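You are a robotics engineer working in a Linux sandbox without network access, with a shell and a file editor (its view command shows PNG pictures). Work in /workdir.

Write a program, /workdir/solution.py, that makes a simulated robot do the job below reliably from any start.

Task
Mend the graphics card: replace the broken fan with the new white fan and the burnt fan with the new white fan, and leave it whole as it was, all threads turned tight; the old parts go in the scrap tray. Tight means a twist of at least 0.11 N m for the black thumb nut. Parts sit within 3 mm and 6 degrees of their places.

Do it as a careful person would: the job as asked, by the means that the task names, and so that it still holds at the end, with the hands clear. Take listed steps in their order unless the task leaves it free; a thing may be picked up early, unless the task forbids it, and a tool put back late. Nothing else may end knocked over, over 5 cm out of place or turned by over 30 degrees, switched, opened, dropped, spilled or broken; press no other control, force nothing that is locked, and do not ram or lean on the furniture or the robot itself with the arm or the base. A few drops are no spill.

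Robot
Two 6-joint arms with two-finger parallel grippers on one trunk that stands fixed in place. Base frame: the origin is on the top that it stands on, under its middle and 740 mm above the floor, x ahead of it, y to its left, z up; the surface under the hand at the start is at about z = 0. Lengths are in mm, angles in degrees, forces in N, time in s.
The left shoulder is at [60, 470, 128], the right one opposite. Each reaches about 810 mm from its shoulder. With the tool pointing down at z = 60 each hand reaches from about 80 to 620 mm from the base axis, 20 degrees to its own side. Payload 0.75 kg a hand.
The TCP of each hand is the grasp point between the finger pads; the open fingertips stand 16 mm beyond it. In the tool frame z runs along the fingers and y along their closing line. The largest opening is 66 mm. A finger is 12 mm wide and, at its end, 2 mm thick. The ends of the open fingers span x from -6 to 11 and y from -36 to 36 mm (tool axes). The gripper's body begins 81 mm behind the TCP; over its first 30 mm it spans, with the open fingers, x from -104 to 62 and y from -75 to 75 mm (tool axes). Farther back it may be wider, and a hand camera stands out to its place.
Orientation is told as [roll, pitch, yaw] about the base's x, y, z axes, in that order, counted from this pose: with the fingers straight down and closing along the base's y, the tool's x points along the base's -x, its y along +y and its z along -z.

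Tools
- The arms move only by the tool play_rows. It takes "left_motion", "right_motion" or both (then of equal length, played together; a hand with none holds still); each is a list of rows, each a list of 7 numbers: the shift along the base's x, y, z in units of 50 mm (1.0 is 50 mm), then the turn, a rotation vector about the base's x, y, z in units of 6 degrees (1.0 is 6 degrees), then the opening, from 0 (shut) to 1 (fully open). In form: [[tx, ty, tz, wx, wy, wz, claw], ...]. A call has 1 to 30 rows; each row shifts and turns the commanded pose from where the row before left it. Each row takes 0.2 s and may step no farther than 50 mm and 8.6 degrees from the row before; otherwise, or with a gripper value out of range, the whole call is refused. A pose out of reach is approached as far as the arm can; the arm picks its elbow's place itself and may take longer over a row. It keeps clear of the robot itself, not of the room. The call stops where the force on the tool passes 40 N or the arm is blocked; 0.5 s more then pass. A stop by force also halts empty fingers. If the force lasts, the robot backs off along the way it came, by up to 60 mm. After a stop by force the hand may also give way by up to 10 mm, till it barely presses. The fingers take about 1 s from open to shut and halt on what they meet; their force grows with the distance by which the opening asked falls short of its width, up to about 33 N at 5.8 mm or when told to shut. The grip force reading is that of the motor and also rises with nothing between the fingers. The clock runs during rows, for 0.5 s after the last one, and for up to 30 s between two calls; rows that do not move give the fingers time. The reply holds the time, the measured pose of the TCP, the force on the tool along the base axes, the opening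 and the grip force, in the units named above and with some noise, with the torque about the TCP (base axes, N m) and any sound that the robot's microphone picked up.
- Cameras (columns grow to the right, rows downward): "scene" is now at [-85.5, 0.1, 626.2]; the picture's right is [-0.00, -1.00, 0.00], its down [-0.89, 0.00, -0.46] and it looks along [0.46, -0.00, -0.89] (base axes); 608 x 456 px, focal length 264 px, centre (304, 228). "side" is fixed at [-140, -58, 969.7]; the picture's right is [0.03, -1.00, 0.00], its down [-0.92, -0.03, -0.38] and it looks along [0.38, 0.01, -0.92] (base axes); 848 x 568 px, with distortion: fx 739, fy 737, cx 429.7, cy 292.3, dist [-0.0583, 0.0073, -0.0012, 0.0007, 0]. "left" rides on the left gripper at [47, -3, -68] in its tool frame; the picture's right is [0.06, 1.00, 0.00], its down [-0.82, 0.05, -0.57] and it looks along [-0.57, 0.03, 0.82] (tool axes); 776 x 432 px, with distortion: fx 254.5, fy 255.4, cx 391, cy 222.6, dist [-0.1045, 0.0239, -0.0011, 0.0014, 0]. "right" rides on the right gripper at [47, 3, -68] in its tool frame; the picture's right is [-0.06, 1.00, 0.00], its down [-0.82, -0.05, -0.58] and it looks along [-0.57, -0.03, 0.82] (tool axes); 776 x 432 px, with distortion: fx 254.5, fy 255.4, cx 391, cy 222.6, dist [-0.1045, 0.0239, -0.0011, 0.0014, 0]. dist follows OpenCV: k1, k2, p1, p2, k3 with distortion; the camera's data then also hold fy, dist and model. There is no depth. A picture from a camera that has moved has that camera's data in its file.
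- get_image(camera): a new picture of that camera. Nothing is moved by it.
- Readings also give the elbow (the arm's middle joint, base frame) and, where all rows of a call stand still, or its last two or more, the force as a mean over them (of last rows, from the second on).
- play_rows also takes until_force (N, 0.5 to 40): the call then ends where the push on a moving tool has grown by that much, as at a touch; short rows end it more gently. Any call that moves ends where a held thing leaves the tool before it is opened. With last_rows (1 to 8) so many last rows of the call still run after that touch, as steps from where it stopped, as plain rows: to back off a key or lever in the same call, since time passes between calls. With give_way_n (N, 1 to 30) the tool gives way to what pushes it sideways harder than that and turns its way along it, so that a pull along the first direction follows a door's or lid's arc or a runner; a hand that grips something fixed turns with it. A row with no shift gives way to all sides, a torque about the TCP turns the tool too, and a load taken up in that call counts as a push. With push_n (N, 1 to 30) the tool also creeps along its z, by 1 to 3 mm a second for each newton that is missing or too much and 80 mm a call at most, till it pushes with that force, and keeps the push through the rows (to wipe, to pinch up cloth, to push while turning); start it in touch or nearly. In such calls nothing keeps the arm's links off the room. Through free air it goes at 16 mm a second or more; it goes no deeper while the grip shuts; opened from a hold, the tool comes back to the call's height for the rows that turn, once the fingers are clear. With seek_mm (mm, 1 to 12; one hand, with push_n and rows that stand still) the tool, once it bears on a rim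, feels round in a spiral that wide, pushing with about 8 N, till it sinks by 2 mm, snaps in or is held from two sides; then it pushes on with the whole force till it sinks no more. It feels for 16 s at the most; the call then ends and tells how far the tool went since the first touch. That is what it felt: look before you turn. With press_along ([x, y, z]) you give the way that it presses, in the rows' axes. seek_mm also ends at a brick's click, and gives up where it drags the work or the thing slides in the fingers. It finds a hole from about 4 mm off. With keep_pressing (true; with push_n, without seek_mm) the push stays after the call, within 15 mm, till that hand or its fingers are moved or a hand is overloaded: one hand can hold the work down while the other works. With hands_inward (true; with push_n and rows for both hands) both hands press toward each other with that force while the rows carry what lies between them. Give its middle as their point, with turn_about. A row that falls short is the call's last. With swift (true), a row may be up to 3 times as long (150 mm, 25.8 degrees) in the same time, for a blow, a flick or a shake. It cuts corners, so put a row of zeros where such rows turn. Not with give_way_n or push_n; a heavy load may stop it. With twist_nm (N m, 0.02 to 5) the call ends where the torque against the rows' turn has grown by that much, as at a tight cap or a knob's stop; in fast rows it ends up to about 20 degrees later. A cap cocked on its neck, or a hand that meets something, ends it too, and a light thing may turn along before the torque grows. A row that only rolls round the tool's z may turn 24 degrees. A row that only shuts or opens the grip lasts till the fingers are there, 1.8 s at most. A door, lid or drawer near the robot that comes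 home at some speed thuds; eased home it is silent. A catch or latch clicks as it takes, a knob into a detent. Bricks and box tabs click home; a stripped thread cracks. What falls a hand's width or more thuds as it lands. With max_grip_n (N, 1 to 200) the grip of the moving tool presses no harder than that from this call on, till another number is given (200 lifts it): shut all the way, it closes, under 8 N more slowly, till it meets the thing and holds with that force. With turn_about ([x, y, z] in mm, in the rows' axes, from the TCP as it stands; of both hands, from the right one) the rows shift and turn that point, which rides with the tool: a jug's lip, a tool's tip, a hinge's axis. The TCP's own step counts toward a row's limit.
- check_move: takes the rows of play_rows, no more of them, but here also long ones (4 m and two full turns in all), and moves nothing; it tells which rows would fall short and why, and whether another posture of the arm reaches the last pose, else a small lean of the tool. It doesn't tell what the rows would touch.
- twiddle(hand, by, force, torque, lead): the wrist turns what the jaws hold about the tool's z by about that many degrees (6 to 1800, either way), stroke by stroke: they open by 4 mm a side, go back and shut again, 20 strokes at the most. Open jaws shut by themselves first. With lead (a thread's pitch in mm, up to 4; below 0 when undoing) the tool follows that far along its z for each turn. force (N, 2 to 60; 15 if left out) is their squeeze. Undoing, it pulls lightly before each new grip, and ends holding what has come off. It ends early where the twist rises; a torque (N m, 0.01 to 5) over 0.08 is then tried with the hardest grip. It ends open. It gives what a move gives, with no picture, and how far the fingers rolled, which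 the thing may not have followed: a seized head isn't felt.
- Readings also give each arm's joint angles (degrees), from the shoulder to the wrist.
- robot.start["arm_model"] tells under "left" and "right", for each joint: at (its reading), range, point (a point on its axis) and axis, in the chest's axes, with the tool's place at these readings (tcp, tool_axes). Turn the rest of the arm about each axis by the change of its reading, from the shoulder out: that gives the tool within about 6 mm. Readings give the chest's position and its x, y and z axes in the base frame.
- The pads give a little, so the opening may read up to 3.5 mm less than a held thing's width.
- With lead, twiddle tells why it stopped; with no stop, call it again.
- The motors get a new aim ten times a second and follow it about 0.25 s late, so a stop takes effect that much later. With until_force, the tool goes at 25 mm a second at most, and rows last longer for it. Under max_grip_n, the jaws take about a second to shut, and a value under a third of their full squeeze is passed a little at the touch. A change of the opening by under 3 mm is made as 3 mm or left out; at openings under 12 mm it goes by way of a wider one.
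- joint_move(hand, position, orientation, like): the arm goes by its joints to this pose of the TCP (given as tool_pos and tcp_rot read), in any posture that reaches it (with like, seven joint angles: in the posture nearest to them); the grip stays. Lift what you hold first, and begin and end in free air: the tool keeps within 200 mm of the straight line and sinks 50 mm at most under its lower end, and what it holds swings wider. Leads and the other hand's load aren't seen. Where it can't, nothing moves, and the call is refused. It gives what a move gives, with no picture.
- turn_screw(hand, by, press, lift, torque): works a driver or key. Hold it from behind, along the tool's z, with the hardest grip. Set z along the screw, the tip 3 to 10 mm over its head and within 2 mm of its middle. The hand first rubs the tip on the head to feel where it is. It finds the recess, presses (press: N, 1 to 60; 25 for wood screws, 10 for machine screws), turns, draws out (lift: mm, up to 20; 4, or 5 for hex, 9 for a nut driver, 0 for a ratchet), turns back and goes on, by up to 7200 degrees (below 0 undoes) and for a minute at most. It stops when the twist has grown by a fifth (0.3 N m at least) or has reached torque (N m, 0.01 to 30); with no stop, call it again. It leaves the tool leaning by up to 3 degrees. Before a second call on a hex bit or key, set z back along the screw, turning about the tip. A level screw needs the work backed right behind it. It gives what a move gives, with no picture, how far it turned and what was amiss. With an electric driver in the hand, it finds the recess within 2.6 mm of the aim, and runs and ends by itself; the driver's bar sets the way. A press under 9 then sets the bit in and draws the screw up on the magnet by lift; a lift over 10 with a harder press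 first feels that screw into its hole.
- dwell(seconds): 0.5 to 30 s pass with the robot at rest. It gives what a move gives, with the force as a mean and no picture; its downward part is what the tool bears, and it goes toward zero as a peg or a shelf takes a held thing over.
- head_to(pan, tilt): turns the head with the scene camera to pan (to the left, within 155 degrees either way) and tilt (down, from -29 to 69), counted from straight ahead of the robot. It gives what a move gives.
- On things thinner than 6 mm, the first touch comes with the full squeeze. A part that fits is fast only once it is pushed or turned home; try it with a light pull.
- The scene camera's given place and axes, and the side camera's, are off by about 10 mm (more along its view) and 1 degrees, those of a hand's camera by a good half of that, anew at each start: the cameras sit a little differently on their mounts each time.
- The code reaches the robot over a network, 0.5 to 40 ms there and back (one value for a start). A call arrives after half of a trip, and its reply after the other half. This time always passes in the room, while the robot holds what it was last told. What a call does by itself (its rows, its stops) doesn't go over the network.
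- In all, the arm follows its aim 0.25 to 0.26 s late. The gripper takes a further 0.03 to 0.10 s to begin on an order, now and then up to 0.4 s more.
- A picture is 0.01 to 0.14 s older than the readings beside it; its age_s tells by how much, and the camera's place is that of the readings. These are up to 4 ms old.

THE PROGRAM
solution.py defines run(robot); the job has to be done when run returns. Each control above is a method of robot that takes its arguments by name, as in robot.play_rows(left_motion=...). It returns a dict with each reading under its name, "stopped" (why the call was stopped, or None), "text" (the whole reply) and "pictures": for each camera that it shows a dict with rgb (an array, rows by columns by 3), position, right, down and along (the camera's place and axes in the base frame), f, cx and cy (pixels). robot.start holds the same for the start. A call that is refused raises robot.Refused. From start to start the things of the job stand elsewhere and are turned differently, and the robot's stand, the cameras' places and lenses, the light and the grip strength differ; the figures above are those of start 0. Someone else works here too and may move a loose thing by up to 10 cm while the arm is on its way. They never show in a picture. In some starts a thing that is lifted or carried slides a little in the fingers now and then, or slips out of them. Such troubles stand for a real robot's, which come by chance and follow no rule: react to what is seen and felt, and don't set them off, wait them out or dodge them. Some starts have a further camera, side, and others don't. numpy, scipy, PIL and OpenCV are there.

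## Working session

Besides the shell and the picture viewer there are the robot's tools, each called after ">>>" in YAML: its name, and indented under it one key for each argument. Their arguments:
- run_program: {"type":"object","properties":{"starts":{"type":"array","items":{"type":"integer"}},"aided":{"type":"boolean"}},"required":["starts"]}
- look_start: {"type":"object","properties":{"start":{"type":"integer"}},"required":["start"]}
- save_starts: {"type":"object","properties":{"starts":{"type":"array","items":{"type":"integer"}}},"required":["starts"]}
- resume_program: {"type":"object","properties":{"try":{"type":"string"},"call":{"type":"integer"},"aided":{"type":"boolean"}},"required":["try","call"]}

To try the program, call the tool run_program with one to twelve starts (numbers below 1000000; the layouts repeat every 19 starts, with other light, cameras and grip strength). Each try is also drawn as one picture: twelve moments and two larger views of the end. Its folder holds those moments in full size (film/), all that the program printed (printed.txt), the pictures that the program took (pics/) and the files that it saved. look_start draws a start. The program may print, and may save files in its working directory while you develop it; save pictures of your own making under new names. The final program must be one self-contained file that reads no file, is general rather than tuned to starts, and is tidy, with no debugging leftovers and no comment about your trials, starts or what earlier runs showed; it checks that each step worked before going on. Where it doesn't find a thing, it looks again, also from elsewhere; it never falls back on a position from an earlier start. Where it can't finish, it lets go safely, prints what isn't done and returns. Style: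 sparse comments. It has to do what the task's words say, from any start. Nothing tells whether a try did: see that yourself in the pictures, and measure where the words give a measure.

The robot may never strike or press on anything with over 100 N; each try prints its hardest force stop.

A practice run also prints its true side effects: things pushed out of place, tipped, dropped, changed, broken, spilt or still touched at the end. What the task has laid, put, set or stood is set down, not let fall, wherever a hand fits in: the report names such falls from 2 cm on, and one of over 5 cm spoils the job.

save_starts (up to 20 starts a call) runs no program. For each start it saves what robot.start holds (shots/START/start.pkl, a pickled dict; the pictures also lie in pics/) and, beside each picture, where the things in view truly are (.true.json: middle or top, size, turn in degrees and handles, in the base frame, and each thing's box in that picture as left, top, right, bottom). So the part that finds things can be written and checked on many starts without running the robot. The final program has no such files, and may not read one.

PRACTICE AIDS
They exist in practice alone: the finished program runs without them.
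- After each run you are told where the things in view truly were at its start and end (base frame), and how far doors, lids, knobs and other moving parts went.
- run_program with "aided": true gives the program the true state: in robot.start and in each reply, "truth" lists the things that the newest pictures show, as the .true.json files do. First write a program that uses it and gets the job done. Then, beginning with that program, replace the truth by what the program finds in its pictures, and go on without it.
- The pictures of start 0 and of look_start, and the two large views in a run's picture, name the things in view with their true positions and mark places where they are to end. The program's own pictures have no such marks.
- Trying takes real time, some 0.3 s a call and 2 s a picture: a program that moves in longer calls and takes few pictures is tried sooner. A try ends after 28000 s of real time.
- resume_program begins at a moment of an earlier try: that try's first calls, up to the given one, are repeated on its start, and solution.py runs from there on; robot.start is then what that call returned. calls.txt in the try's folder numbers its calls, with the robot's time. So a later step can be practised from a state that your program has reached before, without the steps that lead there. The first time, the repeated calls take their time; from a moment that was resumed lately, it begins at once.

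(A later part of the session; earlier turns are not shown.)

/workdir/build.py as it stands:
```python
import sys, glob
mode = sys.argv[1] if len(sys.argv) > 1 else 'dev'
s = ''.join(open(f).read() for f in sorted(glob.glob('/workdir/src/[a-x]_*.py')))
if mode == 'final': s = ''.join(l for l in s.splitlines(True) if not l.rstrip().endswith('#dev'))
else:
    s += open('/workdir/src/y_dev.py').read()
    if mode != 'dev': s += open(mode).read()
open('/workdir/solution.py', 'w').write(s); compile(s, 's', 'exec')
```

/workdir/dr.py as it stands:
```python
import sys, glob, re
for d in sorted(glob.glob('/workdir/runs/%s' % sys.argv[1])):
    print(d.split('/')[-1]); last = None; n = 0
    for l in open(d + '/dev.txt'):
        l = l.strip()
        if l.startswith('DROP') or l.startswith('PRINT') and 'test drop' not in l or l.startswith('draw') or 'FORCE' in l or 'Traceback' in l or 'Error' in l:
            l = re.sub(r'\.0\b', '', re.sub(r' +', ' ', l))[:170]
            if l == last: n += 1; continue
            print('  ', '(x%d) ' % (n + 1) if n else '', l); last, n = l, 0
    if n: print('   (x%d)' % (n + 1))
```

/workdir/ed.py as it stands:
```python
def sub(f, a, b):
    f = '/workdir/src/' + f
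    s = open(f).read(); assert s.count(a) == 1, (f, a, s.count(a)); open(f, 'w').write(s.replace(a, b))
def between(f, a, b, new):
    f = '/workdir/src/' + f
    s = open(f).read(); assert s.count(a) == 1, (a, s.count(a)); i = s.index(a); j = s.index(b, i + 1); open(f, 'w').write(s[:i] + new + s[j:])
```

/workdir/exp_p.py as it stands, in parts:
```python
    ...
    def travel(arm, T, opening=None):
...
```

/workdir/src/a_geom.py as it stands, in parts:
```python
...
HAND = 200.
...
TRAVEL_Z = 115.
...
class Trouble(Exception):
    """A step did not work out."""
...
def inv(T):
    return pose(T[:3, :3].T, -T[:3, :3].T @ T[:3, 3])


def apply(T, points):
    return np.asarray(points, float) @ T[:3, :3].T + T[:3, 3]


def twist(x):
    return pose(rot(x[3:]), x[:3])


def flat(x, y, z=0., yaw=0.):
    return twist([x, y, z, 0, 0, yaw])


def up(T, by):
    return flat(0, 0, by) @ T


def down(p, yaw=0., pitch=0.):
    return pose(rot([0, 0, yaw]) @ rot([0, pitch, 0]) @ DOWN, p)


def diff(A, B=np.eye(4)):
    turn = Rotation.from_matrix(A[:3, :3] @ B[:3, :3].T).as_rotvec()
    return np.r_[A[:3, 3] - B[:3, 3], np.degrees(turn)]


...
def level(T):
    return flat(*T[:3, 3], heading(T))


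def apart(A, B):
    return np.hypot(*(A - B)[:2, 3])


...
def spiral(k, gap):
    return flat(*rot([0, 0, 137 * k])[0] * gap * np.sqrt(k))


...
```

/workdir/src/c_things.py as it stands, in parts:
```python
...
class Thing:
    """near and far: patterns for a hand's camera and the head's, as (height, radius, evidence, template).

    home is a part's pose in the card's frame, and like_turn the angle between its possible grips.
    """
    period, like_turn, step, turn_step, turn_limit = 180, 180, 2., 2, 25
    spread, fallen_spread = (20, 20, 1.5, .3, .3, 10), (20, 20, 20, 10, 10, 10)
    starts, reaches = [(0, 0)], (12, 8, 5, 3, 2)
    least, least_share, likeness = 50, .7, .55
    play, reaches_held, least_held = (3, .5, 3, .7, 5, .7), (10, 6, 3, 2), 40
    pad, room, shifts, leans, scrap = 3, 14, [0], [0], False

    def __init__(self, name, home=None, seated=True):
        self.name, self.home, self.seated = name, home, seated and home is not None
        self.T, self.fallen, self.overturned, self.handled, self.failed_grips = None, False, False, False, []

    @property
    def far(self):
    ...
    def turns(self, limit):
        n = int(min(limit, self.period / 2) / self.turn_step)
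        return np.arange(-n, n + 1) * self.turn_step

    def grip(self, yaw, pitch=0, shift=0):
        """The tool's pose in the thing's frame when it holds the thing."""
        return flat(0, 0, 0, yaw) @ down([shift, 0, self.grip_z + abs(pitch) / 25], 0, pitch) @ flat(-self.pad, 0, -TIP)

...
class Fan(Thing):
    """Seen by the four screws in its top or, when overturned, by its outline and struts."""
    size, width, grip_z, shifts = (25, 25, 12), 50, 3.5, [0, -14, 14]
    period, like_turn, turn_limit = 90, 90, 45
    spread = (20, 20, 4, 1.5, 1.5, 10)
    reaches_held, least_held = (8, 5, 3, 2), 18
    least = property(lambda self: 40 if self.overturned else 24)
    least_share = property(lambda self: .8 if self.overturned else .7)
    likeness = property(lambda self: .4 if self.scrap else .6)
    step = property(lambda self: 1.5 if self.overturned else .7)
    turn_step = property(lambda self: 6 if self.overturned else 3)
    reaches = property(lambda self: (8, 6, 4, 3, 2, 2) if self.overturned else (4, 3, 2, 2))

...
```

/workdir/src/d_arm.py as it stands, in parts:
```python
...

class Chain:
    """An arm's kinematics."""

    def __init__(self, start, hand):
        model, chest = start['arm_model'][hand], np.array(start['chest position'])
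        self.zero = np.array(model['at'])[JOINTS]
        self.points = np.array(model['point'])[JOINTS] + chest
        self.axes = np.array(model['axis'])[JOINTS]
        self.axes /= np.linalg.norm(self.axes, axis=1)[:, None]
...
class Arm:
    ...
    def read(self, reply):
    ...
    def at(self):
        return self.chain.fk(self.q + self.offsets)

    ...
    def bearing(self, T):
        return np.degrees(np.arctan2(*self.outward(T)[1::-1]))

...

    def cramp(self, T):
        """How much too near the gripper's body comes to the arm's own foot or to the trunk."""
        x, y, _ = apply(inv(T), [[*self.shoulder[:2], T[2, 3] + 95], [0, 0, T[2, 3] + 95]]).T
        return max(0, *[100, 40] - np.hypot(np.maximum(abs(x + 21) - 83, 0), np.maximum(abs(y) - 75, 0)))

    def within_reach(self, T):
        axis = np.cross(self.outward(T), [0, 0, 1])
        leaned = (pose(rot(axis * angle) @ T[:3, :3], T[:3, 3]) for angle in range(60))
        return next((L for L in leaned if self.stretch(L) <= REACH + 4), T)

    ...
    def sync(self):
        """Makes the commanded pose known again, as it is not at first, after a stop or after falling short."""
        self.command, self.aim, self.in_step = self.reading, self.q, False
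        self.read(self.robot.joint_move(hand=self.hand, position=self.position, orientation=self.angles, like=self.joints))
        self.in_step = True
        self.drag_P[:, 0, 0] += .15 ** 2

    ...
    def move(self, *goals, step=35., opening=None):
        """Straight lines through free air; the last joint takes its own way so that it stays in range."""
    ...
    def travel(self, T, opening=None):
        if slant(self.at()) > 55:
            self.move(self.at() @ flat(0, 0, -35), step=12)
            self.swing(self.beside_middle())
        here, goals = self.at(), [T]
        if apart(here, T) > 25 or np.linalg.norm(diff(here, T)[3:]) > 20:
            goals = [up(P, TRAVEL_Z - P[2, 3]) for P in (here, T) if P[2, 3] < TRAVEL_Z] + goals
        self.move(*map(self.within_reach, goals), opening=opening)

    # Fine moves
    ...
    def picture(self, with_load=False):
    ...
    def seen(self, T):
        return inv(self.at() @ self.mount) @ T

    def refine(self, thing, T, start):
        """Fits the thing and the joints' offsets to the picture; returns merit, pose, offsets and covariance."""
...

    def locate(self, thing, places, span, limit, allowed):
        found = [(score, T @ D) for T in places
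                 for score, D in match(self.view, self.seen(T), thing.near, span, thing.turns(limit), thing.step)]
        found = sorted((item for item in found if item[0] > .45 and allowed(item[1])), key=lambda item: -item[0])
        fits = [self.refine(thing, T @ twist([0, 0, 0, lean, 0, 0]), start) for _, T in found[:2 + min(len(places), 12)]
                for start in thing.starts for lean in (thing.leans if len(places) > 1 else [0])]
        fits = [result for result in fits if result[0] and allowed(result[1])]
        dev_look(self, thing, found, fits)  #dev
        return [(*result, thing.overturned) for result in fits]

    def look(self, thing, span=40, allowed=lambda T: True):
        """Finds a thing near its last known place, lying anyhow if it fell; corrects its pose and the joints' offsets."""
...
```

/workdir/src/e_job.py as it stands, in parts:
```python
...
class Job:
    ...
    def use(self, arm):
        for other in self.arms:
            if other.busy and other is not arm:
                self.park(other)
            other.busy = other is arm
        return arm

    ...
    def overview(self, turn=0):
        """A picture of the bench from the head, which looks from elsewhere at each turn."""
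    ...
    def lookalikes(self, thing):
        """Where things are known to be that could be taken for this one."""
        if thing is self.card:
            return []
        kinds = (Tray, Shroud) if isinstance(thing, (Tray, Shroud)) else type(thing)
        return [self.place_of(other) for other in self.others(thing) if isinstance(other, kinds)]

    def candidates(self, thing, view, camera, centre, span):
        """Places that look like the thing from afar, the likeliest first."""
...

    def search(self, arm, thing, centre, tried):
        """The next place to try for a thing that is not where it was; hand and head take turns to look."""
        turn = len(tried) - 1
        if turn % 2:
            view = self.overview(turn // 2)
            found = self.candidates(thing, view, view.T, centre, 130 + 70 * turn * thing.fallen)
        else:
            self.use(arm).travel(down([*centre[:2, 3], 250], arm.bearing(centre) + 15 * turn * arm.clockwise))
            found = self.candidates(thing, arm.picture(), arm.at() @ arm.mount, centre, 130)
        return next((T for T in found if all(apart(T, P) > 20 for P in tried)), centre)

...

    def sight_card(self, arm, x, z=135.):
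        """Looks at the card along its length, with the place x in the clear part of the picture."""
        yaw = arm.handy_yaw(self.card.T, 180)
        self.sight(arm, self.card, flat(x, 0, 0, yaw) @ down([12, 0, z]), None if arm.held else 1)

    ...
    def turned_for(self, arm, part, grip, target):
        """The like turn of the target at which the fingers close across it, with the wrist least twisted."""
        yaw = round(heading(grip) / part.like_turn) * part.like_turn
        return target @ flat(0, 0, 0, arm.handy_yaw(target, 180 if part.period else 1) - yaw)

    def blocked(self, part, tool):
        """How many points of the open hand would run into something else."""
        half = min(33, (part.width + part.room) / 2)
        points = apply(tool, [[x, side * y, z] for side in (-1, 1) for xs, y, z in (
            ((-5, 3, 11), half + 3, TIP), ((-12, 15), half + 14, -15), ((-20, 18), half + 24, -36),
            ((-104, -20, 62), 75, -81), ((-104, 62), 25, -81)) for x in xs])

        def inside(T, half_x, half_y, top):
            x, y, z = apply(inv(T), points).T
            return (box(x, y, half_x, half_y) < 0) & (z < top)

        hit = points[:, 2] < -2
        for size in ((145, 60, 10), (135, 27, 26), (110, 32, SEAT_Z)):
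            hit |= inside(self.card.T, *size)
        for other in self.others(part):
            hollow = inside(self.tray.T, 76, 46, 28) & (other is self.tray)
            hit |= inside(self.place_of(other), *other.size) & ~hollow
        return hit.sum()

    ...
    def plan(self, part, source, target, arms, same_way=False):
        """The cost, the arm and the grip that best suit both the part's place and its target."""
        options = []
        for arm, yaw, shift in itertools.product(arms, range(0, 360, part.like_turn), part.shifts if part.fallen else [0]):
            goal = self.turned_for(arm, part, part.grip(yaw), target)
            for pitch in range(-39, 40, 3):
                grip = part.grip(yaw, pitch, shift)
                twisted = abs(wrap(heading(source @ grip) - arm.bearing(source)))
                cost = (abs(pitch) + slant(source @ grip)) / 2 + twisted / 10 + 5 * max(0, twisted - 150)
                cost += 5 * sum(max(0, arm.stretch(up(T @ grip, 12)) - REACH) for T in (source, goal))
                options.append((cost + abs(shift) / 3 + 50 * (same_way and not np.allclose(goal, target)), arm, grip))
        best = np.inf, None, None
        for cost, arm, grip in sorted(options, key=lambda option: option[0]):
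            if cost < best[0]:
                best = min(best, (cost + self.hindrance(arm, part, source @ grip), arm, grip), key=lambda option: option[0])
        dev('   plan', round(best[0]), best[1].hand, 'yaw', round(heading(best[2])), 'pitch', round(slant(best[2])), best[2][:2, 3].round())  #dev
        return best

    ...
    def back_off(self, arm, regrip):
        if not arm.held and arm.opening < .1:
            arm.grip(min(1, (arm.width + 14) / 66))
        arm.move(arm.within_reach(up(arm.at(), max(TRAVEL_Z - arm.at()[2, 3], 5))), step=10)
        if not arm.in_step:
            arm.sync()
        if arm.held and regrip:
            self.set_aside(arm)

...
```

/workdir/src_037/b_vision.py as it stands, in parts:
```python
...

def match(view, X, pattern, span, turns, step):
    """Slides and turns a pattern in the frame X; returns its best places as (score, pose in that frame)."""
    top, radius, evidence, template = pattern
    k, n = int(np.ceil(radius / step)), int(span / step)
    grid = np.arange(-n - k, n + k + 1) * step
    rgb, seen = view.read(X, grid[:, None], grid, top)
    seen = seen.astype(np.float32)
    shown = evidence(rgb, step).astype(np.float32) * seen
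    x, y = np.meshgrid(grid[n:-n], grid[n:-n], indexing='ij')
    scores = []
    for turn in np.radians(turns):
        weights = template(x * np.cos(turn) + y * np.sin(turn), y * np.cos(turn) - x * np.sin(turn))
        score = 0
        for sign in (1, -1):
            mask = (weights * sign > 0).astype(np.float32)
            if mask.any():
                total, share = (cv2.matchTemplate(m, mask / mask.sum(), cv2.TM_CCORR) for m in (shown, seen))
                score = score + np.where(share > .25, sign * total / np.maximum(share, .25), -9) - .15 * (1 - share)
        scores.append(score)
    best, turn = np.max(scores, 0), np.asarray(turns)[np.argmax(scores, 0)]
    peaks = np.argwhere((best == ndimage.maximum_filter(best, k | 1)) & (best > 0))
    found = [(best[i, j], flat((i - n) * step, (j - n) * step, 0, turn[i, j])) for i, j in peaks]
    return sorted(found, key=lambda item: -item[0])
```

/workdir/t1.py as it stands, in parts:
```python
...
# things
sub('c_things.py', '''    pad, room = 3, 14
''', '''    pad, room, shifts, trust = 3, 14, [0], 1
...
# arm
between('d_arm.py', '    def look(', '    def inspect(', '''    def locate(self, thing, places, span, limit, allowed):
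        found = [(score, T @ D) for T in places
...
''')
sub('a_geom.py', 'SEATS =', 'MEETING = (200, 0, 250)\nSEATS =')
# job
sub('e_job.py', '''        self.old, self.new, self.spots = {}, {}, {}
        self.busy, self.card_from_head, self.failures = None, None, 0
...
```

```bash
cd /workdir && cat > /tmp/e.py <<'EOF'
exec(open('/workdir/ed.py').read())
# match: share in sight
sub('b_vision.py' if 'def match' in open('/workdir/src/b_vision.py').read() else 'a_geom.py', "def match(view, X, pattern, span, turns, step):", "def match(view, X, pattern, span, turns, step, in_sight=.25):")
sub('b_vision.py', "np.where(share > .25, sign * total / np.maximum(share, .25), -9)", "np.where(share > in_sight, sign * total / np.maximum(share, .25), -9)")
sub('c_things.py', "    least, least_share, likeness = 50, .7, .55\n", "    least, least_share, likeness, in_sight = 50, .7, .55, .25\n")
sub('c_things.py', "    period, like_turn, turn_limit = 90, 90, 45\n", "    period, like_turn, turn_limit, in_sight = 90, 90, 45, .6\n")
between('d_arm.py', "    def locate(self", "        fits = [result for result", '''    def locate(self, thing, places, span, limit, allowed):
        leans, least = (thing.leans, .65) if len(places) > 1 else ([0], .45)
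        found = [(score, T @ D) for T in places for score, D in
                 match(self.view, self.seen(T), thing.near, span, thing.turns(limit), thing.step, thing.in_sight)]
        found = sorted((item for item in found if item[0] > least and allowed(item[1])), key=lambda item: -item[0])
        fits = [self.refine(thing, T @ twist([0, 0, 0, lean, 0, 0]), start)
                for _, T in found[:2 + min(len(places), 12)] for start in thing.starts for lean in leans]
''')
# trunk
between('d_arm.py', "    def cramp(self, T):", "    def within_reach", '''    def cramp(self, T):
        """How much too near the gripper's body comes to the arm's own foot or to the trunk, or the forearm to the trunk."""
        x, y, _ = apply(inv(T), [[*self.shoulder[:2], T[2, 3] + 95], [0, 0, T[2, 3] + 95]]).T
        forearm = np.hypot(*np.linspace(self.shoulder, apply(T, [0, 0, -HAND]))[:, :2].T).min()
        return max(0, 95 - forearm, *[100, 40] - np.hypot(np.maximum(abs(x + 21) - 83, 0), np.maximum(abs(y) - 75, 0)))

''')
between('d_arm.py', "        here, goals = self.at(), [T]\n", "        self.move(*map(self.within_reach", '''        here, goals = self.at(), [T]
        if apart(here, T) > 25 or np.linalg.norm(diff(here, T)[3:]) > 20:
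            start, end = (up(P, max(0, TRAVEL_Z - P[2, 3])) for P in (here, T))
            goals = [P for P in (start, *round_trunk(start, end), end) if not np.allclose(P, here) and not np.allclose(P, T)] + goals
''')
sub('d_arm.py', "class Chain:", '''def round_trunk(A, B):
    """Corners that keep the way between two poses off the trunk."""
    gaps = np.hypot(*np.linspace(A[:2, 3], B[:2, 3]).T)
    if gaps.min() > min(170, gaps[0], gaps[-1]) - 5:
        return []
    x = np.clip(max(A[0, 3], B[0, 3]), 140, 170)
    return [flat(x - P[0, 3], 0) @ P for P in (A, B) if P[0, 3] < x - 10]


class Chain:''')
between('d_arm.py', "        self.read(self.robot.joint_move(", "        self.drag_P[:, 0, 0] += .15", '''        with contextlib.suppress(self.robot.Refused):
            self.read(self.robot.joint_move(hand=self.hand, position=self.position, orientation=self.angles, like=self.joints))
            self.in_step = True
''')
sub('e_job.py', "        arm.move(arm.within_reach(up(arm.at(), max(TRAVEL_Z - arm.at()[2, 3], 5))), step=10)\n",
"""        rise = max(TRAVEL_Z - arm.at()[2, 3], 5)
        arm.move(arm.within_reach(flat(20 * (arm.cramp(arm.at()) > 0), 0, rise) @ arm.at()), step=10)
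""")
# search
between('e_job.py', "    def search(self, arm, thing, centre, tried):", "    def sight_card", '''    def guesses(self, arm, thing, centre):
        """Places to try for a thing: where it was, what the raised hand and the head make out, then all round."""
        yield centre
        turn = self.failures
        self.use(arm).travel(down([*centre[:2, 3], 250], arm.bearing(centre) + 15 * turn * arm.clockwise))
        yield from self.candidates(thing, arm.picture(), arm.at() @ arm.mount, centre, 130)[:1]
        view = self.overview(turn)
        yield from self.candidates(thing, view, view.T, centre, 130 + 70 * (turn + 1) * thing.fallen)[:2 + turn // 2]
        for k in range(1, 10 if thing.fallen else 3):
            T = spiral(k + turn / 8, 55 if thing.fallen else 12) @ centre
            if np.hypot(*T[:2, 3]) > 130 and T[0, 3] < max(centre[0, 3], self.card.T[0, 3]) + 50:
                yield T

    def sight(self, arm, thing, stand, opening=None, close=False):
        """Takes the hand to a stand, given in the thing's frame, till it sees the thing from there."""
        def unclaimed(T):
            return all(apart(T, other) > 25 or T[2, 3] > other[2, 3] + 9 and not isinstance(thing, Nut)
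                       for other in self.lookalikes(thing))

        known = thing.T
        try:
            for thing.T in [known] if close else self.guesses(arm, thing, known):
                for _ in range(3):
                    self.use(arm).travel(level(thing.T) @ stand, opening)
                    if not arm.look(thing, 12 if close else 40, unclaimed):
                        break
                    if apart(arm.at(), level(thing.T) @ stand) < 15:
                        known = thing.T
                        return
                arm.subject = None
            raise Trouble(f'the {thing.name} is not to be seen')
        finally:
            thing.T = known

''')
# rise
sub('c_things.py', "    def grip(self, yaw, pitch=0, shift=0):", "    def grip(self, yaw, pitch=0, shift=0, rise=0):")
sub('c_things.py', "self.grip_z + abs(pitch) / 25]", "self.grip_z + rise + abs(pitch) / 25]")
sub('e_job.py', "hit = points[:, 2] < -2", "hit = points[:, 2] < -1")
between('e_job.py', "        for arm, yaw, shift in itertools.product(", "                twisted = abs(", '''        places = itertools.product(part.shifts, (0, 3)) if part.fallen else [(0, 0)]
        for arm, yaw, (shift, rise) in itertools.product(arms, range(0, 360, part.like_turn), places):
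            goal = self.turned_for(arm, part, part.grip(yaw), target)
            for pitch in range(-39, 40, 3):
                grip = part.grip(yaw, pitch, shift, rise)
''')
sub('e_job.py', "options.append((cost + abs(shift) / 3 + 50 *", "options.append((cost + abs(shift) / 3 + 5 * rise + 50 *")
EOF
python3 /tmp/e.py && python3 build.py exp_p.py && python3 t5.py | grep ' s$' | tr '\n' ';'
```

```text
2 True True 0.9 s;3 True True 0.8 s;4 True True 0.8 s;2 True True 0.8 s;60 True True 5.6 s;61 True True 5.4 s;62 True True 5.4 s;63 True True 5.6 s;64 True True 5.5 s;71 True False 5.5 s;72 True False 5.5 s;11 True False 5.6 s;
```

```bash
cd /workdir && cat > /tmp/e.py <<'EOF'
exec(open('/workdir/ed.py').read())
sub('e_job.py', "    def guesses(self, arm, thing, centre):", "    def guesses(self, arm, thing, known):")
sub('e_job.py', "        yield centre\n        turn = self.failures\n", "        yield known\n        centre, turn = level(known), self.failures\n")
EOF
python3 /tmp/e.py && python3 build.py exp_p.py
```

```text
(no output)
```

>>> resume_program:
  try: "048_start3"
  call: 201
  aided: true

```text
start 3: the program ran to its end; ended at 1209 s after 697 calls; force stops 2, the hardest at 42 N; side effects: vga burnt was dropped, not set down; picture: runs/052_start3/film.png
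truly, at the start (base frame, mm): clamped graphics card middle [221.0, 21.0, 36.0], turned -110.0 degrees; white fan middle [224.0, 326.0, 10.0], turned -98.0 degrees; white fan middle [221.0, 21.0, 54.0], turned -110.0 degrees; white fan middle [211.0, 243.0, 10.0], turned -98.0 degrees; red shroud middle [221.0, 21.0, 59.0], turned -110.0 degrees; black thumb nut middle [255.0, 115.0, 72.0], turned -110.0 degrees; black thumb nut middle [188.0, -72.0, 72.0], turned -110.0 degrees; broken fan middle [241.0, 76.0, 54.0], turned -110.0 degrees; burnt fan middle [202.0, -33.0, 54.0], turned -110.0 degrees; vga scrap top [251.0, -284.0, 4.0], turned -80.0 degrees; graphics card leaflet middle [461.0, 130.0, 133.0], turned -86.0 degrees; spares tray middle [218.0, 285.0, 6.0], turned -98.0 degrees; scrap tray middle [251.0, -284.0, 14.0], turned -80.0 degrees
truly, at the end (base frame, mm): clamped graphics card middle [221.0, 21.0, 36.0], turned -110.0 degrees; white fan middle [202.0, -34.0, 54.0], turned -110.0 degrees; white fan middle [221.0, 21.0, 54.0], turned -110.0 degrees; white fan middle [241.0, 76.0, 54.0], turned -110.0 degrees; red shroud middle [221.0, 21.0, 59.0], turned -110.0 degrees; black thumb nut middle [5.0, 153.0, 9.0], turned -73.0 degrees; black thumb nut middle [141.0, -157.0, 9.0], turned -14.0 degrees; broken fan middle [268.0, -233.0, 10.0], turned -82.0 degrees; burnt fan middle [237.0, -227.0, 20.0], turned -172.0 degrees; vga scrap top [270.0, -273.0, 4.0], turned -82.0 degrees; yellow cloth middle [293.0, -587.0, 18.0], its own corners [[178.0, -602.0, 2.0], [280.0, -582.0, 1.0], [345.0, -509.0, 6.0], [255.0, -639.0, 2.0]], 22% lying open; scrap tray middle [270.0, -273.0, 14.0], turned -82.0 degrees; spares tray middle [218.0, 284.0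, 6.0], turned -98.0 degrees; orange staff t-shirt middle [327.0, 697.0, 48.0], its own corners (two of the hem, then the upper outer ends) [[336.0, 603.0, 8.0], [308.0, 707.0, 6.0], [457.0, 617.0, 16.0], [268.0, 628.0, 5.0]], the middle of its top edge [360.0, 808.0, 8.0], 12% lying open; wash basket middle [350.0, 705.0, 35.0], turned -90.0 degrees; graphics card leaflet middle [461.0, 130.0, 133.0], turned -86.0 degrees
```

>>> resume_program:
  try: "048_start4"
  call: 187
  aided: true

```text
start 4: the program ran to its end; ended at 1354 s after 766 calls; force stops 2, the hardest at 46 N; side effects: vga burnt was dropped, not set down; picture: runs/053_start4/film.png
truly, at the start (base frame, mm): clamped graphics card middle [138.0, -31.0, 36.0], turned -90.0 degrees; white fan middle [212.0, 361.0, 10.0], turned -95.0 degrees; white fan middle [138.0, -31.0, 54.0], turned -90.0 degrees; white fan middle [205.0, 277.0, 10.0], turned -95.0 degrees; red shroud middle [138.0, -31.0, 59.0], turned -90.0 degrees; black thumb nut middle [137.0, 68.0, 72.0], turned -90.0 degrees; black thumb nut middle [138.0, -130.0, 72.0], turned -90.0 degrees; broken fan middle [137.0, 27.0, 54.0], turned -90.0 degrees; burnt fan middle [138.0, -89.0, 54.0], turned -90.0 degrees; vga scrap top [207.0, -299.0, 4.0], turned -108.0 degrees; graphics card leaflet middle [400.0, 112.0, 133.0], turned -85.0 degrees; scrap tray middle [207.0, -299.0, 14.0], turned -108.0 degrees; yellow cloth middle [293.0, -637.0, 18.0], its own corners [[178.0, -652.0, 2.0], [280.0, -632.0, 1.0], [345.0, -559.0, 6.0], [255.0, -689.0, 2.0]], 22% lying open; spares tray middle [209.0, 319.0, 6.0], turned -95.0 degrees
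truly, at the end (base frame, mm): clamped graphics card middle [138.0, -31.0, 36.0], turned -90.0 degrees; white fan middle [137.0, 27.0, 54.0], turned -90.0 degrees; white fan middle [138.0, -31.0, 54.0], turned -90.0 degrees; white fan middle [138.0, -89.0, 54.0], turned -90.0 degrees; red shroud middle [12.0, -223.0, 5.0], turned -79.0 degrees; black thumb nut middle [114.0, 169.0, 9.0], turned -15.0 degrees; black thumb nut middle [107.0, -228.0, 9.0], turned -4.0 degrees; broken fan middle [224.0, -248.0, 10.0], turned -107.0 degrees; burnt fan middle [195.0, -301.0, 10.0], turned -105.0 degrees; vga scrap top [210.0, -295.0, 4.0], turned -108.0 degrees; orange staff t-shirt middle [327.0, 647.0, 48.0], its own corners (two of the hem, then the upper outer ends) [[336.0, 553.0, 8.0], [308.0, 657.0, 6.0], [457.0, 567.0, 16.0], [268.0, 578.0, 5.0]], the middle of its top edge [360.0, 758.0, 8.0], 12% lying open; spares tray middle [209.0, 319.0, 6.0], turned -95.0 degrees; scrap tray middle [210.0, -295.0, 14.0], turned -108.0 degrees; yellow cloth middle [293.0, -637.0, 18.0], its own corners [[178.0, -652.0, 2.0], [280.0, -632.0, 1.0], [345.0, -559.0, 6.0], [255.0, -689.0, 2.0]], 22% lying open; wash basket middle [350.0, 655.0, 35.0], turned -90.0 degrees; graphics card leaflet middle [400.0, 112.0, 133.0], turned -85.0 degrees
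GAVE UP fan_out
```

>>> resume_program:
  try: "048_start5"
  call: 188
  aided: true

```text
start 5: the program ran to its end; ended at 1862 s after 863 calls; force stops 0; side effects: none; picture: runs/054_start5/film.png
truly, at the start (base frame, mm): clamped graphics card middle [158.0, -24.0, 36.0], turned -96.0 degrees; white fan middle [194.0, 311.0, 10.0], turned -96.0 degrees; white fan middle [158.0, -24.0, 54.0], turned -96.0 degrees; white fan middle [203.0, 227.0, 10.0], turned 165.0 degrees; red shroud middle [158.0, -24.0, 59.0], turned -96.0 degrees; black thumb nut middle [168.0, 75.0, 72.0], turned -96.0 degrees; black thumb nut middle [148.0, -122.0, 72.0], turned -96.0 degrees; broken fan middle [164.0, 34.0, 54.0], turned -96.0 degrees; burnt fan middle [152.0, -82.0, 54.0], turned -96.0 degrees; vga scrap top [192.0, -297.0, 4.0], turned -113.0 degrees; scrap tray middle [192.0, -297.0, 14.0], turned -113.0 degrees; orange staff t-shirt middle [327.0, 647.0, 48.0], its own corners (two of the hem, then the upper outer ends) [[336.0, 553.0, 8.0], [308.0, 657.0, 6.0], [457.0, 567.0, 16.0], [268.0, 578.0, 5.0]], the middle of its top edge [360.0, 758.0, 8.0], 12% lying open; wash basket middle [350.0, 655.0, 35.0], turned -90.0 degrees; yellow cloth middle [293.0, -637.0, 18.0], its own corners [[178.0, -652.0, 2.0], [280.0, -632.0, 1.0], [345.0, -559.0, 6.0], [255.0, -689.0, 2.0]], 22% lying open; graphics card leaflet middle [427.0, 120.0, 133.0], turned -108.0 degrees; spares tray middle [190.0, 269.0, 6.0], turned -96.0 degrees
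truly, at the end (base frame, mm): clamped graphics card middle [158.0, -24.0, 36.0], turned -96.0 degrees; white fan middle [164.0, 33.0, 54.0], turned -96.0 degrees; white fan middle [158.0, -24.0, 54.0], turned -96.0 degrees; white fan middle [152.0, -81.0, 54.0], turned -96.0 degrees; red shroud middle [158.0, -23.0, 59.0], turned -96.0 degrees; black thumb nut middle [71.0, 151.0, 9.0], turned -45.0 degrees; black thumb nut middle [58.0, -224.0, 8.0], turned -74.0 degrees; broken fan middle [207.0, -264.0, 10.0], turned -112.0 degrees; burnt fan middle [179.0, -332.0, 10.0], turned -23.0 degrees; vga scrap top [192.0, -297.0, 4.0], turned -113.0 degrees; orange staff t-shirt middle [327.0, 647.0, 48.0], its own corners (two of the hem, then the upper outer ends) [[336.0, 553.0, 8.0], [308.0, 657.0, 6.0], [457.0, 567.0, 16.0], [268.0, 578.0, 5.0]], the middle of its top edge [360.0, 758.0, 8.0], 12% lying open; yellow cloth middle [293.0, -637.0, 18.0], its own corners [[178.0, -652.0, 2.0], [280.0, -632.0, 1.0], [345.0, -559.0, 6.0], [255.0, -689.0, 2.0]], 22% lying open; scrap tray middle [192.0, -297.0, 14.0], turned -113.0 degrees; wash basket middle [350.0, 655.0, 35.0], turned -90.0 degrees; spares tray middle [190.0, 269.0, 6.0], turned -96.0 degrees; graphics card leaflet middle [446.0, 116.0, 133.0], turned -103.0 degrees
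```

```bash
cd /workdir && python3 dr.py '05[234]*'
```

```text
052_start3
    DROP #2 shroud 0.1 [180. 66.] [('red shroud', [218, 23, 70], 25)]
    DROP #10 broken fan 0.99 [ 245. -248.] [('broken fan', [248, -175, 19], 35)]
    DROP #22 new fan 0.01 [232. 261.] [('white fan', [225, 320, 10], 0), ('white fan', [211, 243, 10], 0)]
    DROP #38 burnt fan 0.73 [ 252. -288.] [('broken fan', [245, -244, 10], 0), ('burnt fan', [218, -240, 22], 15)]
    PRINT scrap_fan: the fingers did not close on the burnt fan
    FORCE 595.4 [-6, -3.6, 20.9]
    FORCE 596.4 [-5.8, -1.2, 23.4]
    FORCE 597.3 [-6.5, -6.1, 27.8]
    FORCE 598.3 [-4.5, -3.1, 33.1]
    FORCE 599.3 [-5.8, -2.6, 35.8]
    FORCE 600.2 [-6.6, -6.5, 35.6]
    PRINT scrap_fan: stopped in row 2 (right hand): the force on the tool passed its limit at 42 N (the readings are from after the stop); the commanded pose is now the measu
    FORCE 627.5 [-7.9, -8.5, 23.9]
    FORCE 628.4 [-8.9, -9.7, 29.9]
    FORCE 629.4 [-6.9, -6.6, 31.9]
    FORCE 630.3 [-5, -4.3, 38]
    PRINT scrap_fan: stopped in row 2 (right hand): the force on the tool passed its limit at 41 N (the readings are from after the stop); the commanded pose is now the measu
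    PRINT scrap_fan: the fingers did not close on the burnt fan
    DROP #65 shroud 0.31 [157. 92.] [('red shroud', [107, 145, 5], 0)]
    DROP #79 shroud 0.89 [ 91. 166.] [('red shroud', [113, 136, 5], 0)]
    FORCE 871.9 [-2.1, 11.8, 21]
    FORCE 895.9 [2.9, 8.4, 24]
    DROP #91 new fan 0.77 [214. 89.] [('white fan', [161, 117, 11], 8)]
    PRINT fit_fan: the new fan is not to be seen
    DROP #118 shroud 0.95 [ 94. 163.] [('red shroud', [115, 136, 5], 0)]
053_start4
    DROP #2 shroud 0.68 [ 76. -229.] [('red shroud', [88, -216, 13], 17)]
    DROP #10 broken fan 0.27 [ 176. -104.] [('broken fan', [149, -22, 66], 0)]
    DROP #29 new fan 0.95 [128. 26.] [('white fan', [146, 147, 6], 0)]
    FORCE 469.3 [-3.3, 13.6, 23.4]
    FORCE 470.2 [-3.3, 13.3, 28.3]
    FORCE 471.1 [-4.3, 17.2, 26.7]
    FORCE 472 [-4.8, 18.8, 29.2]
    PRINT fit_fan: stopped in row 2 (left hand): the force on the tool passed its limit at 46 N (the readings are from after the stop); the commanded pose is now the measured
    FORCE 484.3 [-5.7, 22.5, 32.4]
    PRINT fit_fan: the fingers meet something beside the new fan
    DROP #51 burnt fan 0.89 [ 196. -333.] [('broken fan', [221, -258, 10], 0), ('burnt fan', [191, -304, 10], 0)]
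    FORCE 601.4 [-7.8, -11.8, 31.4]
    PRINT scrap_fan: the fingers meet something beside the burnt fan
    PRINT scrap_fan: stopped in row 6 (right hand): the force on the tool passed its limit at 40 N (the readings are from after the stop); the commanded pose is now the measu
    PRINT scrap_fan: the fingers meet something beside the burnt fan
    FORCE 649.2 [-5.9, -10.2, 26.2]
    PRINT scrap_fan: the fingers meet something beside the burnt fan
    DROP #70 new fan 0.05 [189. 208.] [('white fan', [207, 266, 10], 0)]
    FORCE 714.1 [-1.3, 12.5, 26.5]
    FORCE 838.3 [0.5, -7.7, 22.9]
    PRINT put_on_shroud: the shroud slipped out of the fingers
    FORCE 970.8 [1.5, -11.9, 25.1]
    DROP #115 shroud 0.32 [ 139. -194.] [('red shroud', [98, -230, 20], 33)]
    DROP #124 shroud 0.37 [ 139. -198.] [('red shroud', [107, -225, 31], 36)]
    DROP #133 shroud 0.37 [ 139. -196.] [('red shroud', [109, -226, 31], 35)]
    DROP #146 shroud 0.4 [ 141. -196.] [('red shroud', [119, -122, 52], 29)]
    PRINT fan_out: the graphics card is not to be seen
   (x8)
054_start5
    DROP #2 shroud 0.65 [ 63. -215.] [('red shroud', [141, -219, 44], 22)]
    DROP #33 burnt fan 0.01 [ 160. -148.] [('broken fan', [206, -264, 10], 0), ('burnt fan', [157, -84, 57], 7)]
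    FORCE 635.7 [-4.4, -4.1, 23]
    DROP #64 shroud 0.36 [ 161. -212.] [('red shroud', [87, -209, 13], 16)]
    DROP #79 shroud 0.26 [ 163. -152.] [('red shroud', [190, -97, 46], 47)]
    PRINT take_off_shroud: the shroud is not to be seen
    DROP #108 shroud 0.82 [161. -22.] [('red shroud', [204, -109, 37], 44)]
    DROP #120 shroud 0.25 [ 128. -213.] [('red shroud', [58, -209, 14], 19)]
    FORCE 1479.5 [2.1, -9.1, 20.5]
    PRINT fit_fan: the graphics card is not to be seen
    DROP #159 shroud 0.47 [ 163. -148.] [('red shroud', [171, -222, 46], 14)]
    PRINT put_on_shroud: the shroud is not to be seen
    DROP #173 shroud 0.42 [ 159. -155.] [('red shroud', [93, -188, 19], 31)]
    FORCE 1730 [2.3, -10.4, 21.9]
    DROP #182 shroud 0.64 [161. -91.] [('red shroud', [166, -167, 52], 29)]
```

```bash
cd /workdir; ls; wc -l src/*; cat src/a_geom.py
```

```text
base.py
build.py
cams10.pkl
core.py
dev.py
dev2.py
dr.py
ed.py
exp.py
exp_drop.py
exp_p.py
fing.pkl
fing1.py
fing2.py
fing3.pkl
fing3.py
kin.py
lg.py
nuts.pkl
ortho.py
pics
runs
sheet.py
shots
show.py
slides.py
solution.py
src
src_030
src_037
start0
t1.py
t2.py
t3.py
t4.py
t5.py
t6.py
t7.py
t8.py
v
vis.py
  101 src/a_geom.py
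  176 src/b_vision.py
  212 src/c_things.py
  452 src/d_arm.py
  686 src/e_job.py
  118 src/y_dev.py
 1745 total
"""Mends the graphics card: nuts and shroud off, two fans swapped, shroud and nuts on again.

Lengths are in mm and angles in degrees. A thing's frame lies in the middle of its underside.
"""
import contextlib
import itertools

import cv2
import numpy as np
from scipy import linalg, ndimage
from scipy.spatial.transform import Rotation

DOWN = np.diag([-1., 1., -1.])
JOINTS = [0, 1, 3, 4, 5, 6]
WRIST = np.arange(6) > 2
TIP = 15.
HAND = 200.
REACH = 582.
TRAVEL_Z = 115.
MEETING = (200, 0, 250)
BENCH = np.mgrid[-120:420:4., -560:560:4.]
RED = np.float32([1, -.5, -.5])
SEATS = (-58, 0, 58)
STUDS = (-99, 99)
SEAT_Z, SHROUD_Z, NUT_Z, THREAD_Z = 48., 54., 63., 68.4


class Trouble(Exception):
    """A step did not work out."""


# ---------------------------------------------------------------- geometry

def rot(vector):
    return Rotation.from_rotvec(np.radians(vector)).as_matrix()


def pose(R, p):
    T = np.eye(4)
    T[:3, :3], T[:3, 3] = R, p
    return T


def inv(T):
    return pose(T[:3, :3].T, -T[:3, :3].T @ T[:3, 3])


def apply(T, points):
    return np.asarray(points, float) @ T[:3, :3].T + T[:3, 3]


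def twist(x):
    return pose(rot(x[3:]), x[:3])


def flat(x, y, z=0., yaw=0.):
    return twist([x, y, z, 0, 0, yaw])


def up(T, by):
    return flat(0, 0, by) @ T


def down(p, yaw=0., pitch=0.):
    return pose(rot([0, 0, yaw]) @ rot([0, pitch, 0]) @ DOWN, p)


def diff(A, B=np.eye(4)):
    turn = Rotation.from_matrix(A[:3, :3] @ B[:3, :3].T).as_rotvec()
    return np.r_[A[:3, 3] - B[:3, 3], np.degrees(turn)]


def heading(T):
    return np.degrees(np.arctan2(-T[0, 1], T[1, 1]))


def slant(T):
    return np.degrees(np.arccos(min(1., abs(T[2, 2]))))


def level(T):
    return flat(*T[:3, 3], heading(T))


def apart(A, B):
    return np.hypot(*(A - B)[:2, 3])


def wrap(angle, period=360.):
    return (angle + period / 2) % period - period / 2


def spiral(k, gap):
    return flat(*rot([0, 0, 137 * k])[0] * gap * np.sqrt(k))


def box(x, y, half_x, half_y):
    """Signed distance from a rectangle."""
    return np.maximum(abs(x) - half_x, abs(y) - half_y)
```

```bash
cd /workdir; cat src/b_vision.py
```

```text
# ---------------------------------------------------------------- pictures

def sample(image, uv, border=cv2.BORDER_REPLICATE):
    uv = np.clip(uv, -1e4, 1e4).astype(np.float32)
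    return cv2.remap(image, uv[..., 0], uv[..., 1], cv2.INTER_LINEAR, borderMode=border)


def ramp(x, low, high):
    return np.clip((x - low) / (high - low), 0, 1)


def redness(rgb):
    r, g, b = np.moveaxis(rgb, -1, 0)
    return ramp((r - g - 1.5 * abs(g - b)) / (r + g + b + 30), .02, .12)


def blueness(rgb):
    return (rgb[..., 2] - rgb[..., 0]) / (rgb.sum(-1) + 30)


def brightness(rgb):
    return np.log(rgb.max(-1) + 15)


def dotness(rgb, step):
    """Small bright spots with dark all round: the screws in a fan's corners."""
    light = cv2.GaussianBlur(np.log(rgb.mean(-1) + 15), (0, 0), .5 / step)
    a = np.arange(-np.ceil(4 / step), np.ceil(4 / step) + 1) * step
    circle = abs(np.hypot(*np.meshgrid(a, a)) - 3.3) < step / 2
    return ramp(light - cv2.dilate(light, circle.astype(np.uint8)), 0, .25)


class View:
    def __init__(self, picture):
        self.rgb = np.asarray(picture['rgb'], np.float32)
        self.f = np.array([picture['f'], picture.get('fy', picture['f'])], float)
        self.c = np.array([picture['cx'], picture['cy']], float)
        self.dist = np.array(picture.get('dist', np.zeros(5)), float)
        axes = np.array([picture['right'], picture['down'], picture['along']]).T
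        self.T = pose(Rotation.from_matrix(axes).as_matrix(), picture['position'])
        self.free = np.ones(self.rgb.shape[:2], np.float32)

    def project(self, P):
        z = np.maximum(P[..., 2], 1e-3)
        x, y = P[..., 0] / z, P[..., 1] / z
        k1, k2, p1, p2, k3 = self.dist
        r2 = np.minimum(x * x + y * y, 9)
        d = 1 + r2 * (k1 + r2 * (k2 + r2 * k3))
        return self.c + self.f * np.stack([x * d + 2 * p1 * x * y + p2 * (r2 + 2 * x * x),
                                           y * d + p1 * (r2 + 2 * y * y) + 2 * p2 * x * y], -1)

    def read(self, X, x, y, z):
        """Colours at points of the frame X, and whether they are in sight."""
        P = apply(X, np.stack(np.broadcast_arrays(x, y, z), -1))
        uv = self.project(P)
        return sample(self.rgb, uv), (sample(self.free, uv, cv2.BORDER_CONSTANT) > .99) & (P[..., 2] > 10)

    def hide(self, outline):
        mask = np.zeros(self.free.shape, np.uint8)
        cv2.fillPoly(mask, [np.round(np.clip(outline, -3000, 3000)).astype(np.int32)], 1)
        self.free[cv2.dilate(mask, np.ones((7, 7), np.uint8)) > 0] = 0

    def normals(self, X, E):
        P = apply(X, E[:, :3])
        uv = self.project(P)
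        along = self.project(P + .2 * E[:, 3:6] @ X[:3, :3].T) - uv
        along /= np.linalg.norm(along, axis=1)[:, None] + 1e-9
        across = along[:, ::-1] * [1, -1]
        outward = self.project(P + .2 * E[:, 6:9] @ X[:3, :3].T) - uv
        return uv, across * np.where((across * outward).sum(1) < 0, -1, 1)[:, None], along


# Edge points are rows of place, direction and outward normal.

def line(a, b, normal, step=3.):
    a, b = np.array(a, float), np.array(b, float)
    length = np.linalg.norm(b - a)
    n = max(1, round(length / step))
    places = a + (np.arange(n)[:, None] + .5) / n * (b - a)
    return np.hstack([places, np.tile((b - a) / length, (n, 1)), np.tile(normal, (n, 1))])


def ring(centre, radius, sign=1, n=36):
    a = np.arange(n) * 2 * np.pi / n
    out = np.c_[np.cos(a), np.sin(a), 0 * a]
    return np.hstack([centre + radius * out, np.cross([0, 0, 1], out), sign * out])


def moved(T, E):
    return np.hstack([apply(T, E[:, :3]), E[:, 3:6] @ T[:3, :3].T, E[:, 6:] @ T[:3, :3].T])


def facing(X, E):
    return ((inv(X)[:3, 3] - E[:, :3]) * E[:, 6:]).sum(1)


def silhouette(X, half_x, half_y, top, corner):
    """Outline of a box: its top edges, and its bottom edges on the sides that face the camera."""
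    x, y = half_x - corner, half_y - corner
    E = np.vstack([line([-x, s * half_y, top], [x, s * half_y, top], [0, s, 0]) for s in (-1, 1)]
                  + [line([s * half_x, -y, top], [s * half_x, y, top], [s, 0, 0]) for s in (-1, 1)])
    E[facing(X, E) > 0, 2] = 0
    return E


def steepest(channel, uv, across, along, reach):
    """Offset and slope of the steepest fall of the channel along each normal."""
    d = np.arange(-reach - 1.5, reach + 1.51, .5)
    profile = sum(sample(channel, uv[:, None] + d[:, None] * across[:, None] + k * along[:, None]) for k in (-1, 0, 1))
    slope = -ndimage.gaussian_filter1d(profile, 1.5, axis=1, order=1, mode='nearest') * 2 / 3
    score = slope * np.exp(-.5 * (d / (reach + 1)) ** 2)
    score[:, 1:-1] *= (slope[:, 1:-1] >= slope[:, 2:]) & (slope[:, 1:-1] >= slope[:, :-2])
    k, i = np.arange(len(uv)), score[:, 2:-2].argmax(1) + 2
    a, b, c = slope[k, i - 1], slope[k, i], slope[k, i + 1]
    return d[i] + .25 * np.clip((a - c) / np.minimum(a - 2 * b + c, -1e-6), -1, 1), b * (score[k, i] > 0)


def fit(view, place, edges, P, reaches, x):
    """Fits the model's pose in the camera, place(x), to the picture from x on; the prior is 0 with covariance P.

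    Returns x, its covariance, the number of edge points found and their share of those in sight.
    """
    prior = np.linalg.inv(P)
    for reach in reaches:
        X = place(x)
        parts, in_sight = [], 0
        for channel, E in edges(view, X):
            uv, across, along = view.normals(X, E)
            seen = view.read(X, *E[None, :, :3].transpose(2, 0, 1))[1][0]
            d, slope = steepest(channel, uv, across, along, reach)
            parts.append(np.hstack([E[:, :3], uv + across * d[:, None], across])[seen & (slope > 2.5)])
            in_sight += seen.sum()
        points, found, across = np.hsplit(np.vstack(parts), [3, 5])
        if len(points) < 8:
            return x, P, 0, 0.

        def residual(x):
            return ((view.project(apply(place(x), points)) - found) * across).sum(1)

        r = residual(x)
        J = np.array([(residual(x + d) - r) * 100 for d in np.eye(len(x)) * .01]).T
        dx = np.zeros(len(x))
        for scale in np.geomspace(max(reach / 2, .6), max(reach / 8, .5), 6):
            w = (1 + ((r + J @ dx) / scale) ** 2) ** -1.5 / max(.8, reach / 3) ** 2
            H = J.T @ (w[:, None] * J) + prior
            dx = -np.linalg.solve(H, J.T @ (w * r) + prior @ x)
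        x = x + dx
    good = int((abs(residual(x)) < 1).sum())
    return x, np.linalg.inv(H), good, good / in_sight


def match(view, X, pattern, span, turns, step, in_sight=.25):
    """Slides and turns a pattern in the frame X; returns its best places as (score, pose in that frame)."""
    top, radius, evidence, template = pattern
    k, n = int(np.ceil(radius / step)), int(span / step)
    grid = np.arange(-n - k, n + k + 1) * step
    rgb, seen = view.read(X, grid[:, None], grid, top)
    seen = seen.astype(np.float32)
    shown = evidence(rgb, step).astype(np.float32) * seen
    x, y = np.meshgrid(grid[n:-n], grid[n:-n], indexing='ij')
    scores = []
    for turn in np.radians(turns):
        weights = template(x * np.cos(turn) + y * np.sin(turn), y * np.cos(turn) - x * np.sin(turn))
        score = 0
        for sign in (1, -1):
            mask = (weights * sign > 0).astype(np.float32)
            if mask.any():
                total, share = (cv2.matchTemplate(m, mask / mask.sum(), cv2.TM_CCORR) for m in (shown, seen))
                score = score + np.where(share > in_sight, sign * total / np.maximum(share, .25), -9) - .15 * (1 - share)
        scores.append(score)
    best, turn = np.max(scores, 0), np.asarray(turns)[np.argmax(scores, 0)]
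    peaks = np.argwhere((best == ndimage.maximum_filter(best, k | 1)) & (best > 0))
    found = [(best[i, j], flat((i - n) * step, (j - n) * step, 0, turn[i, j])) for i, j in peaks]
    return sorted(found, key=lambda item: -item[0])
```

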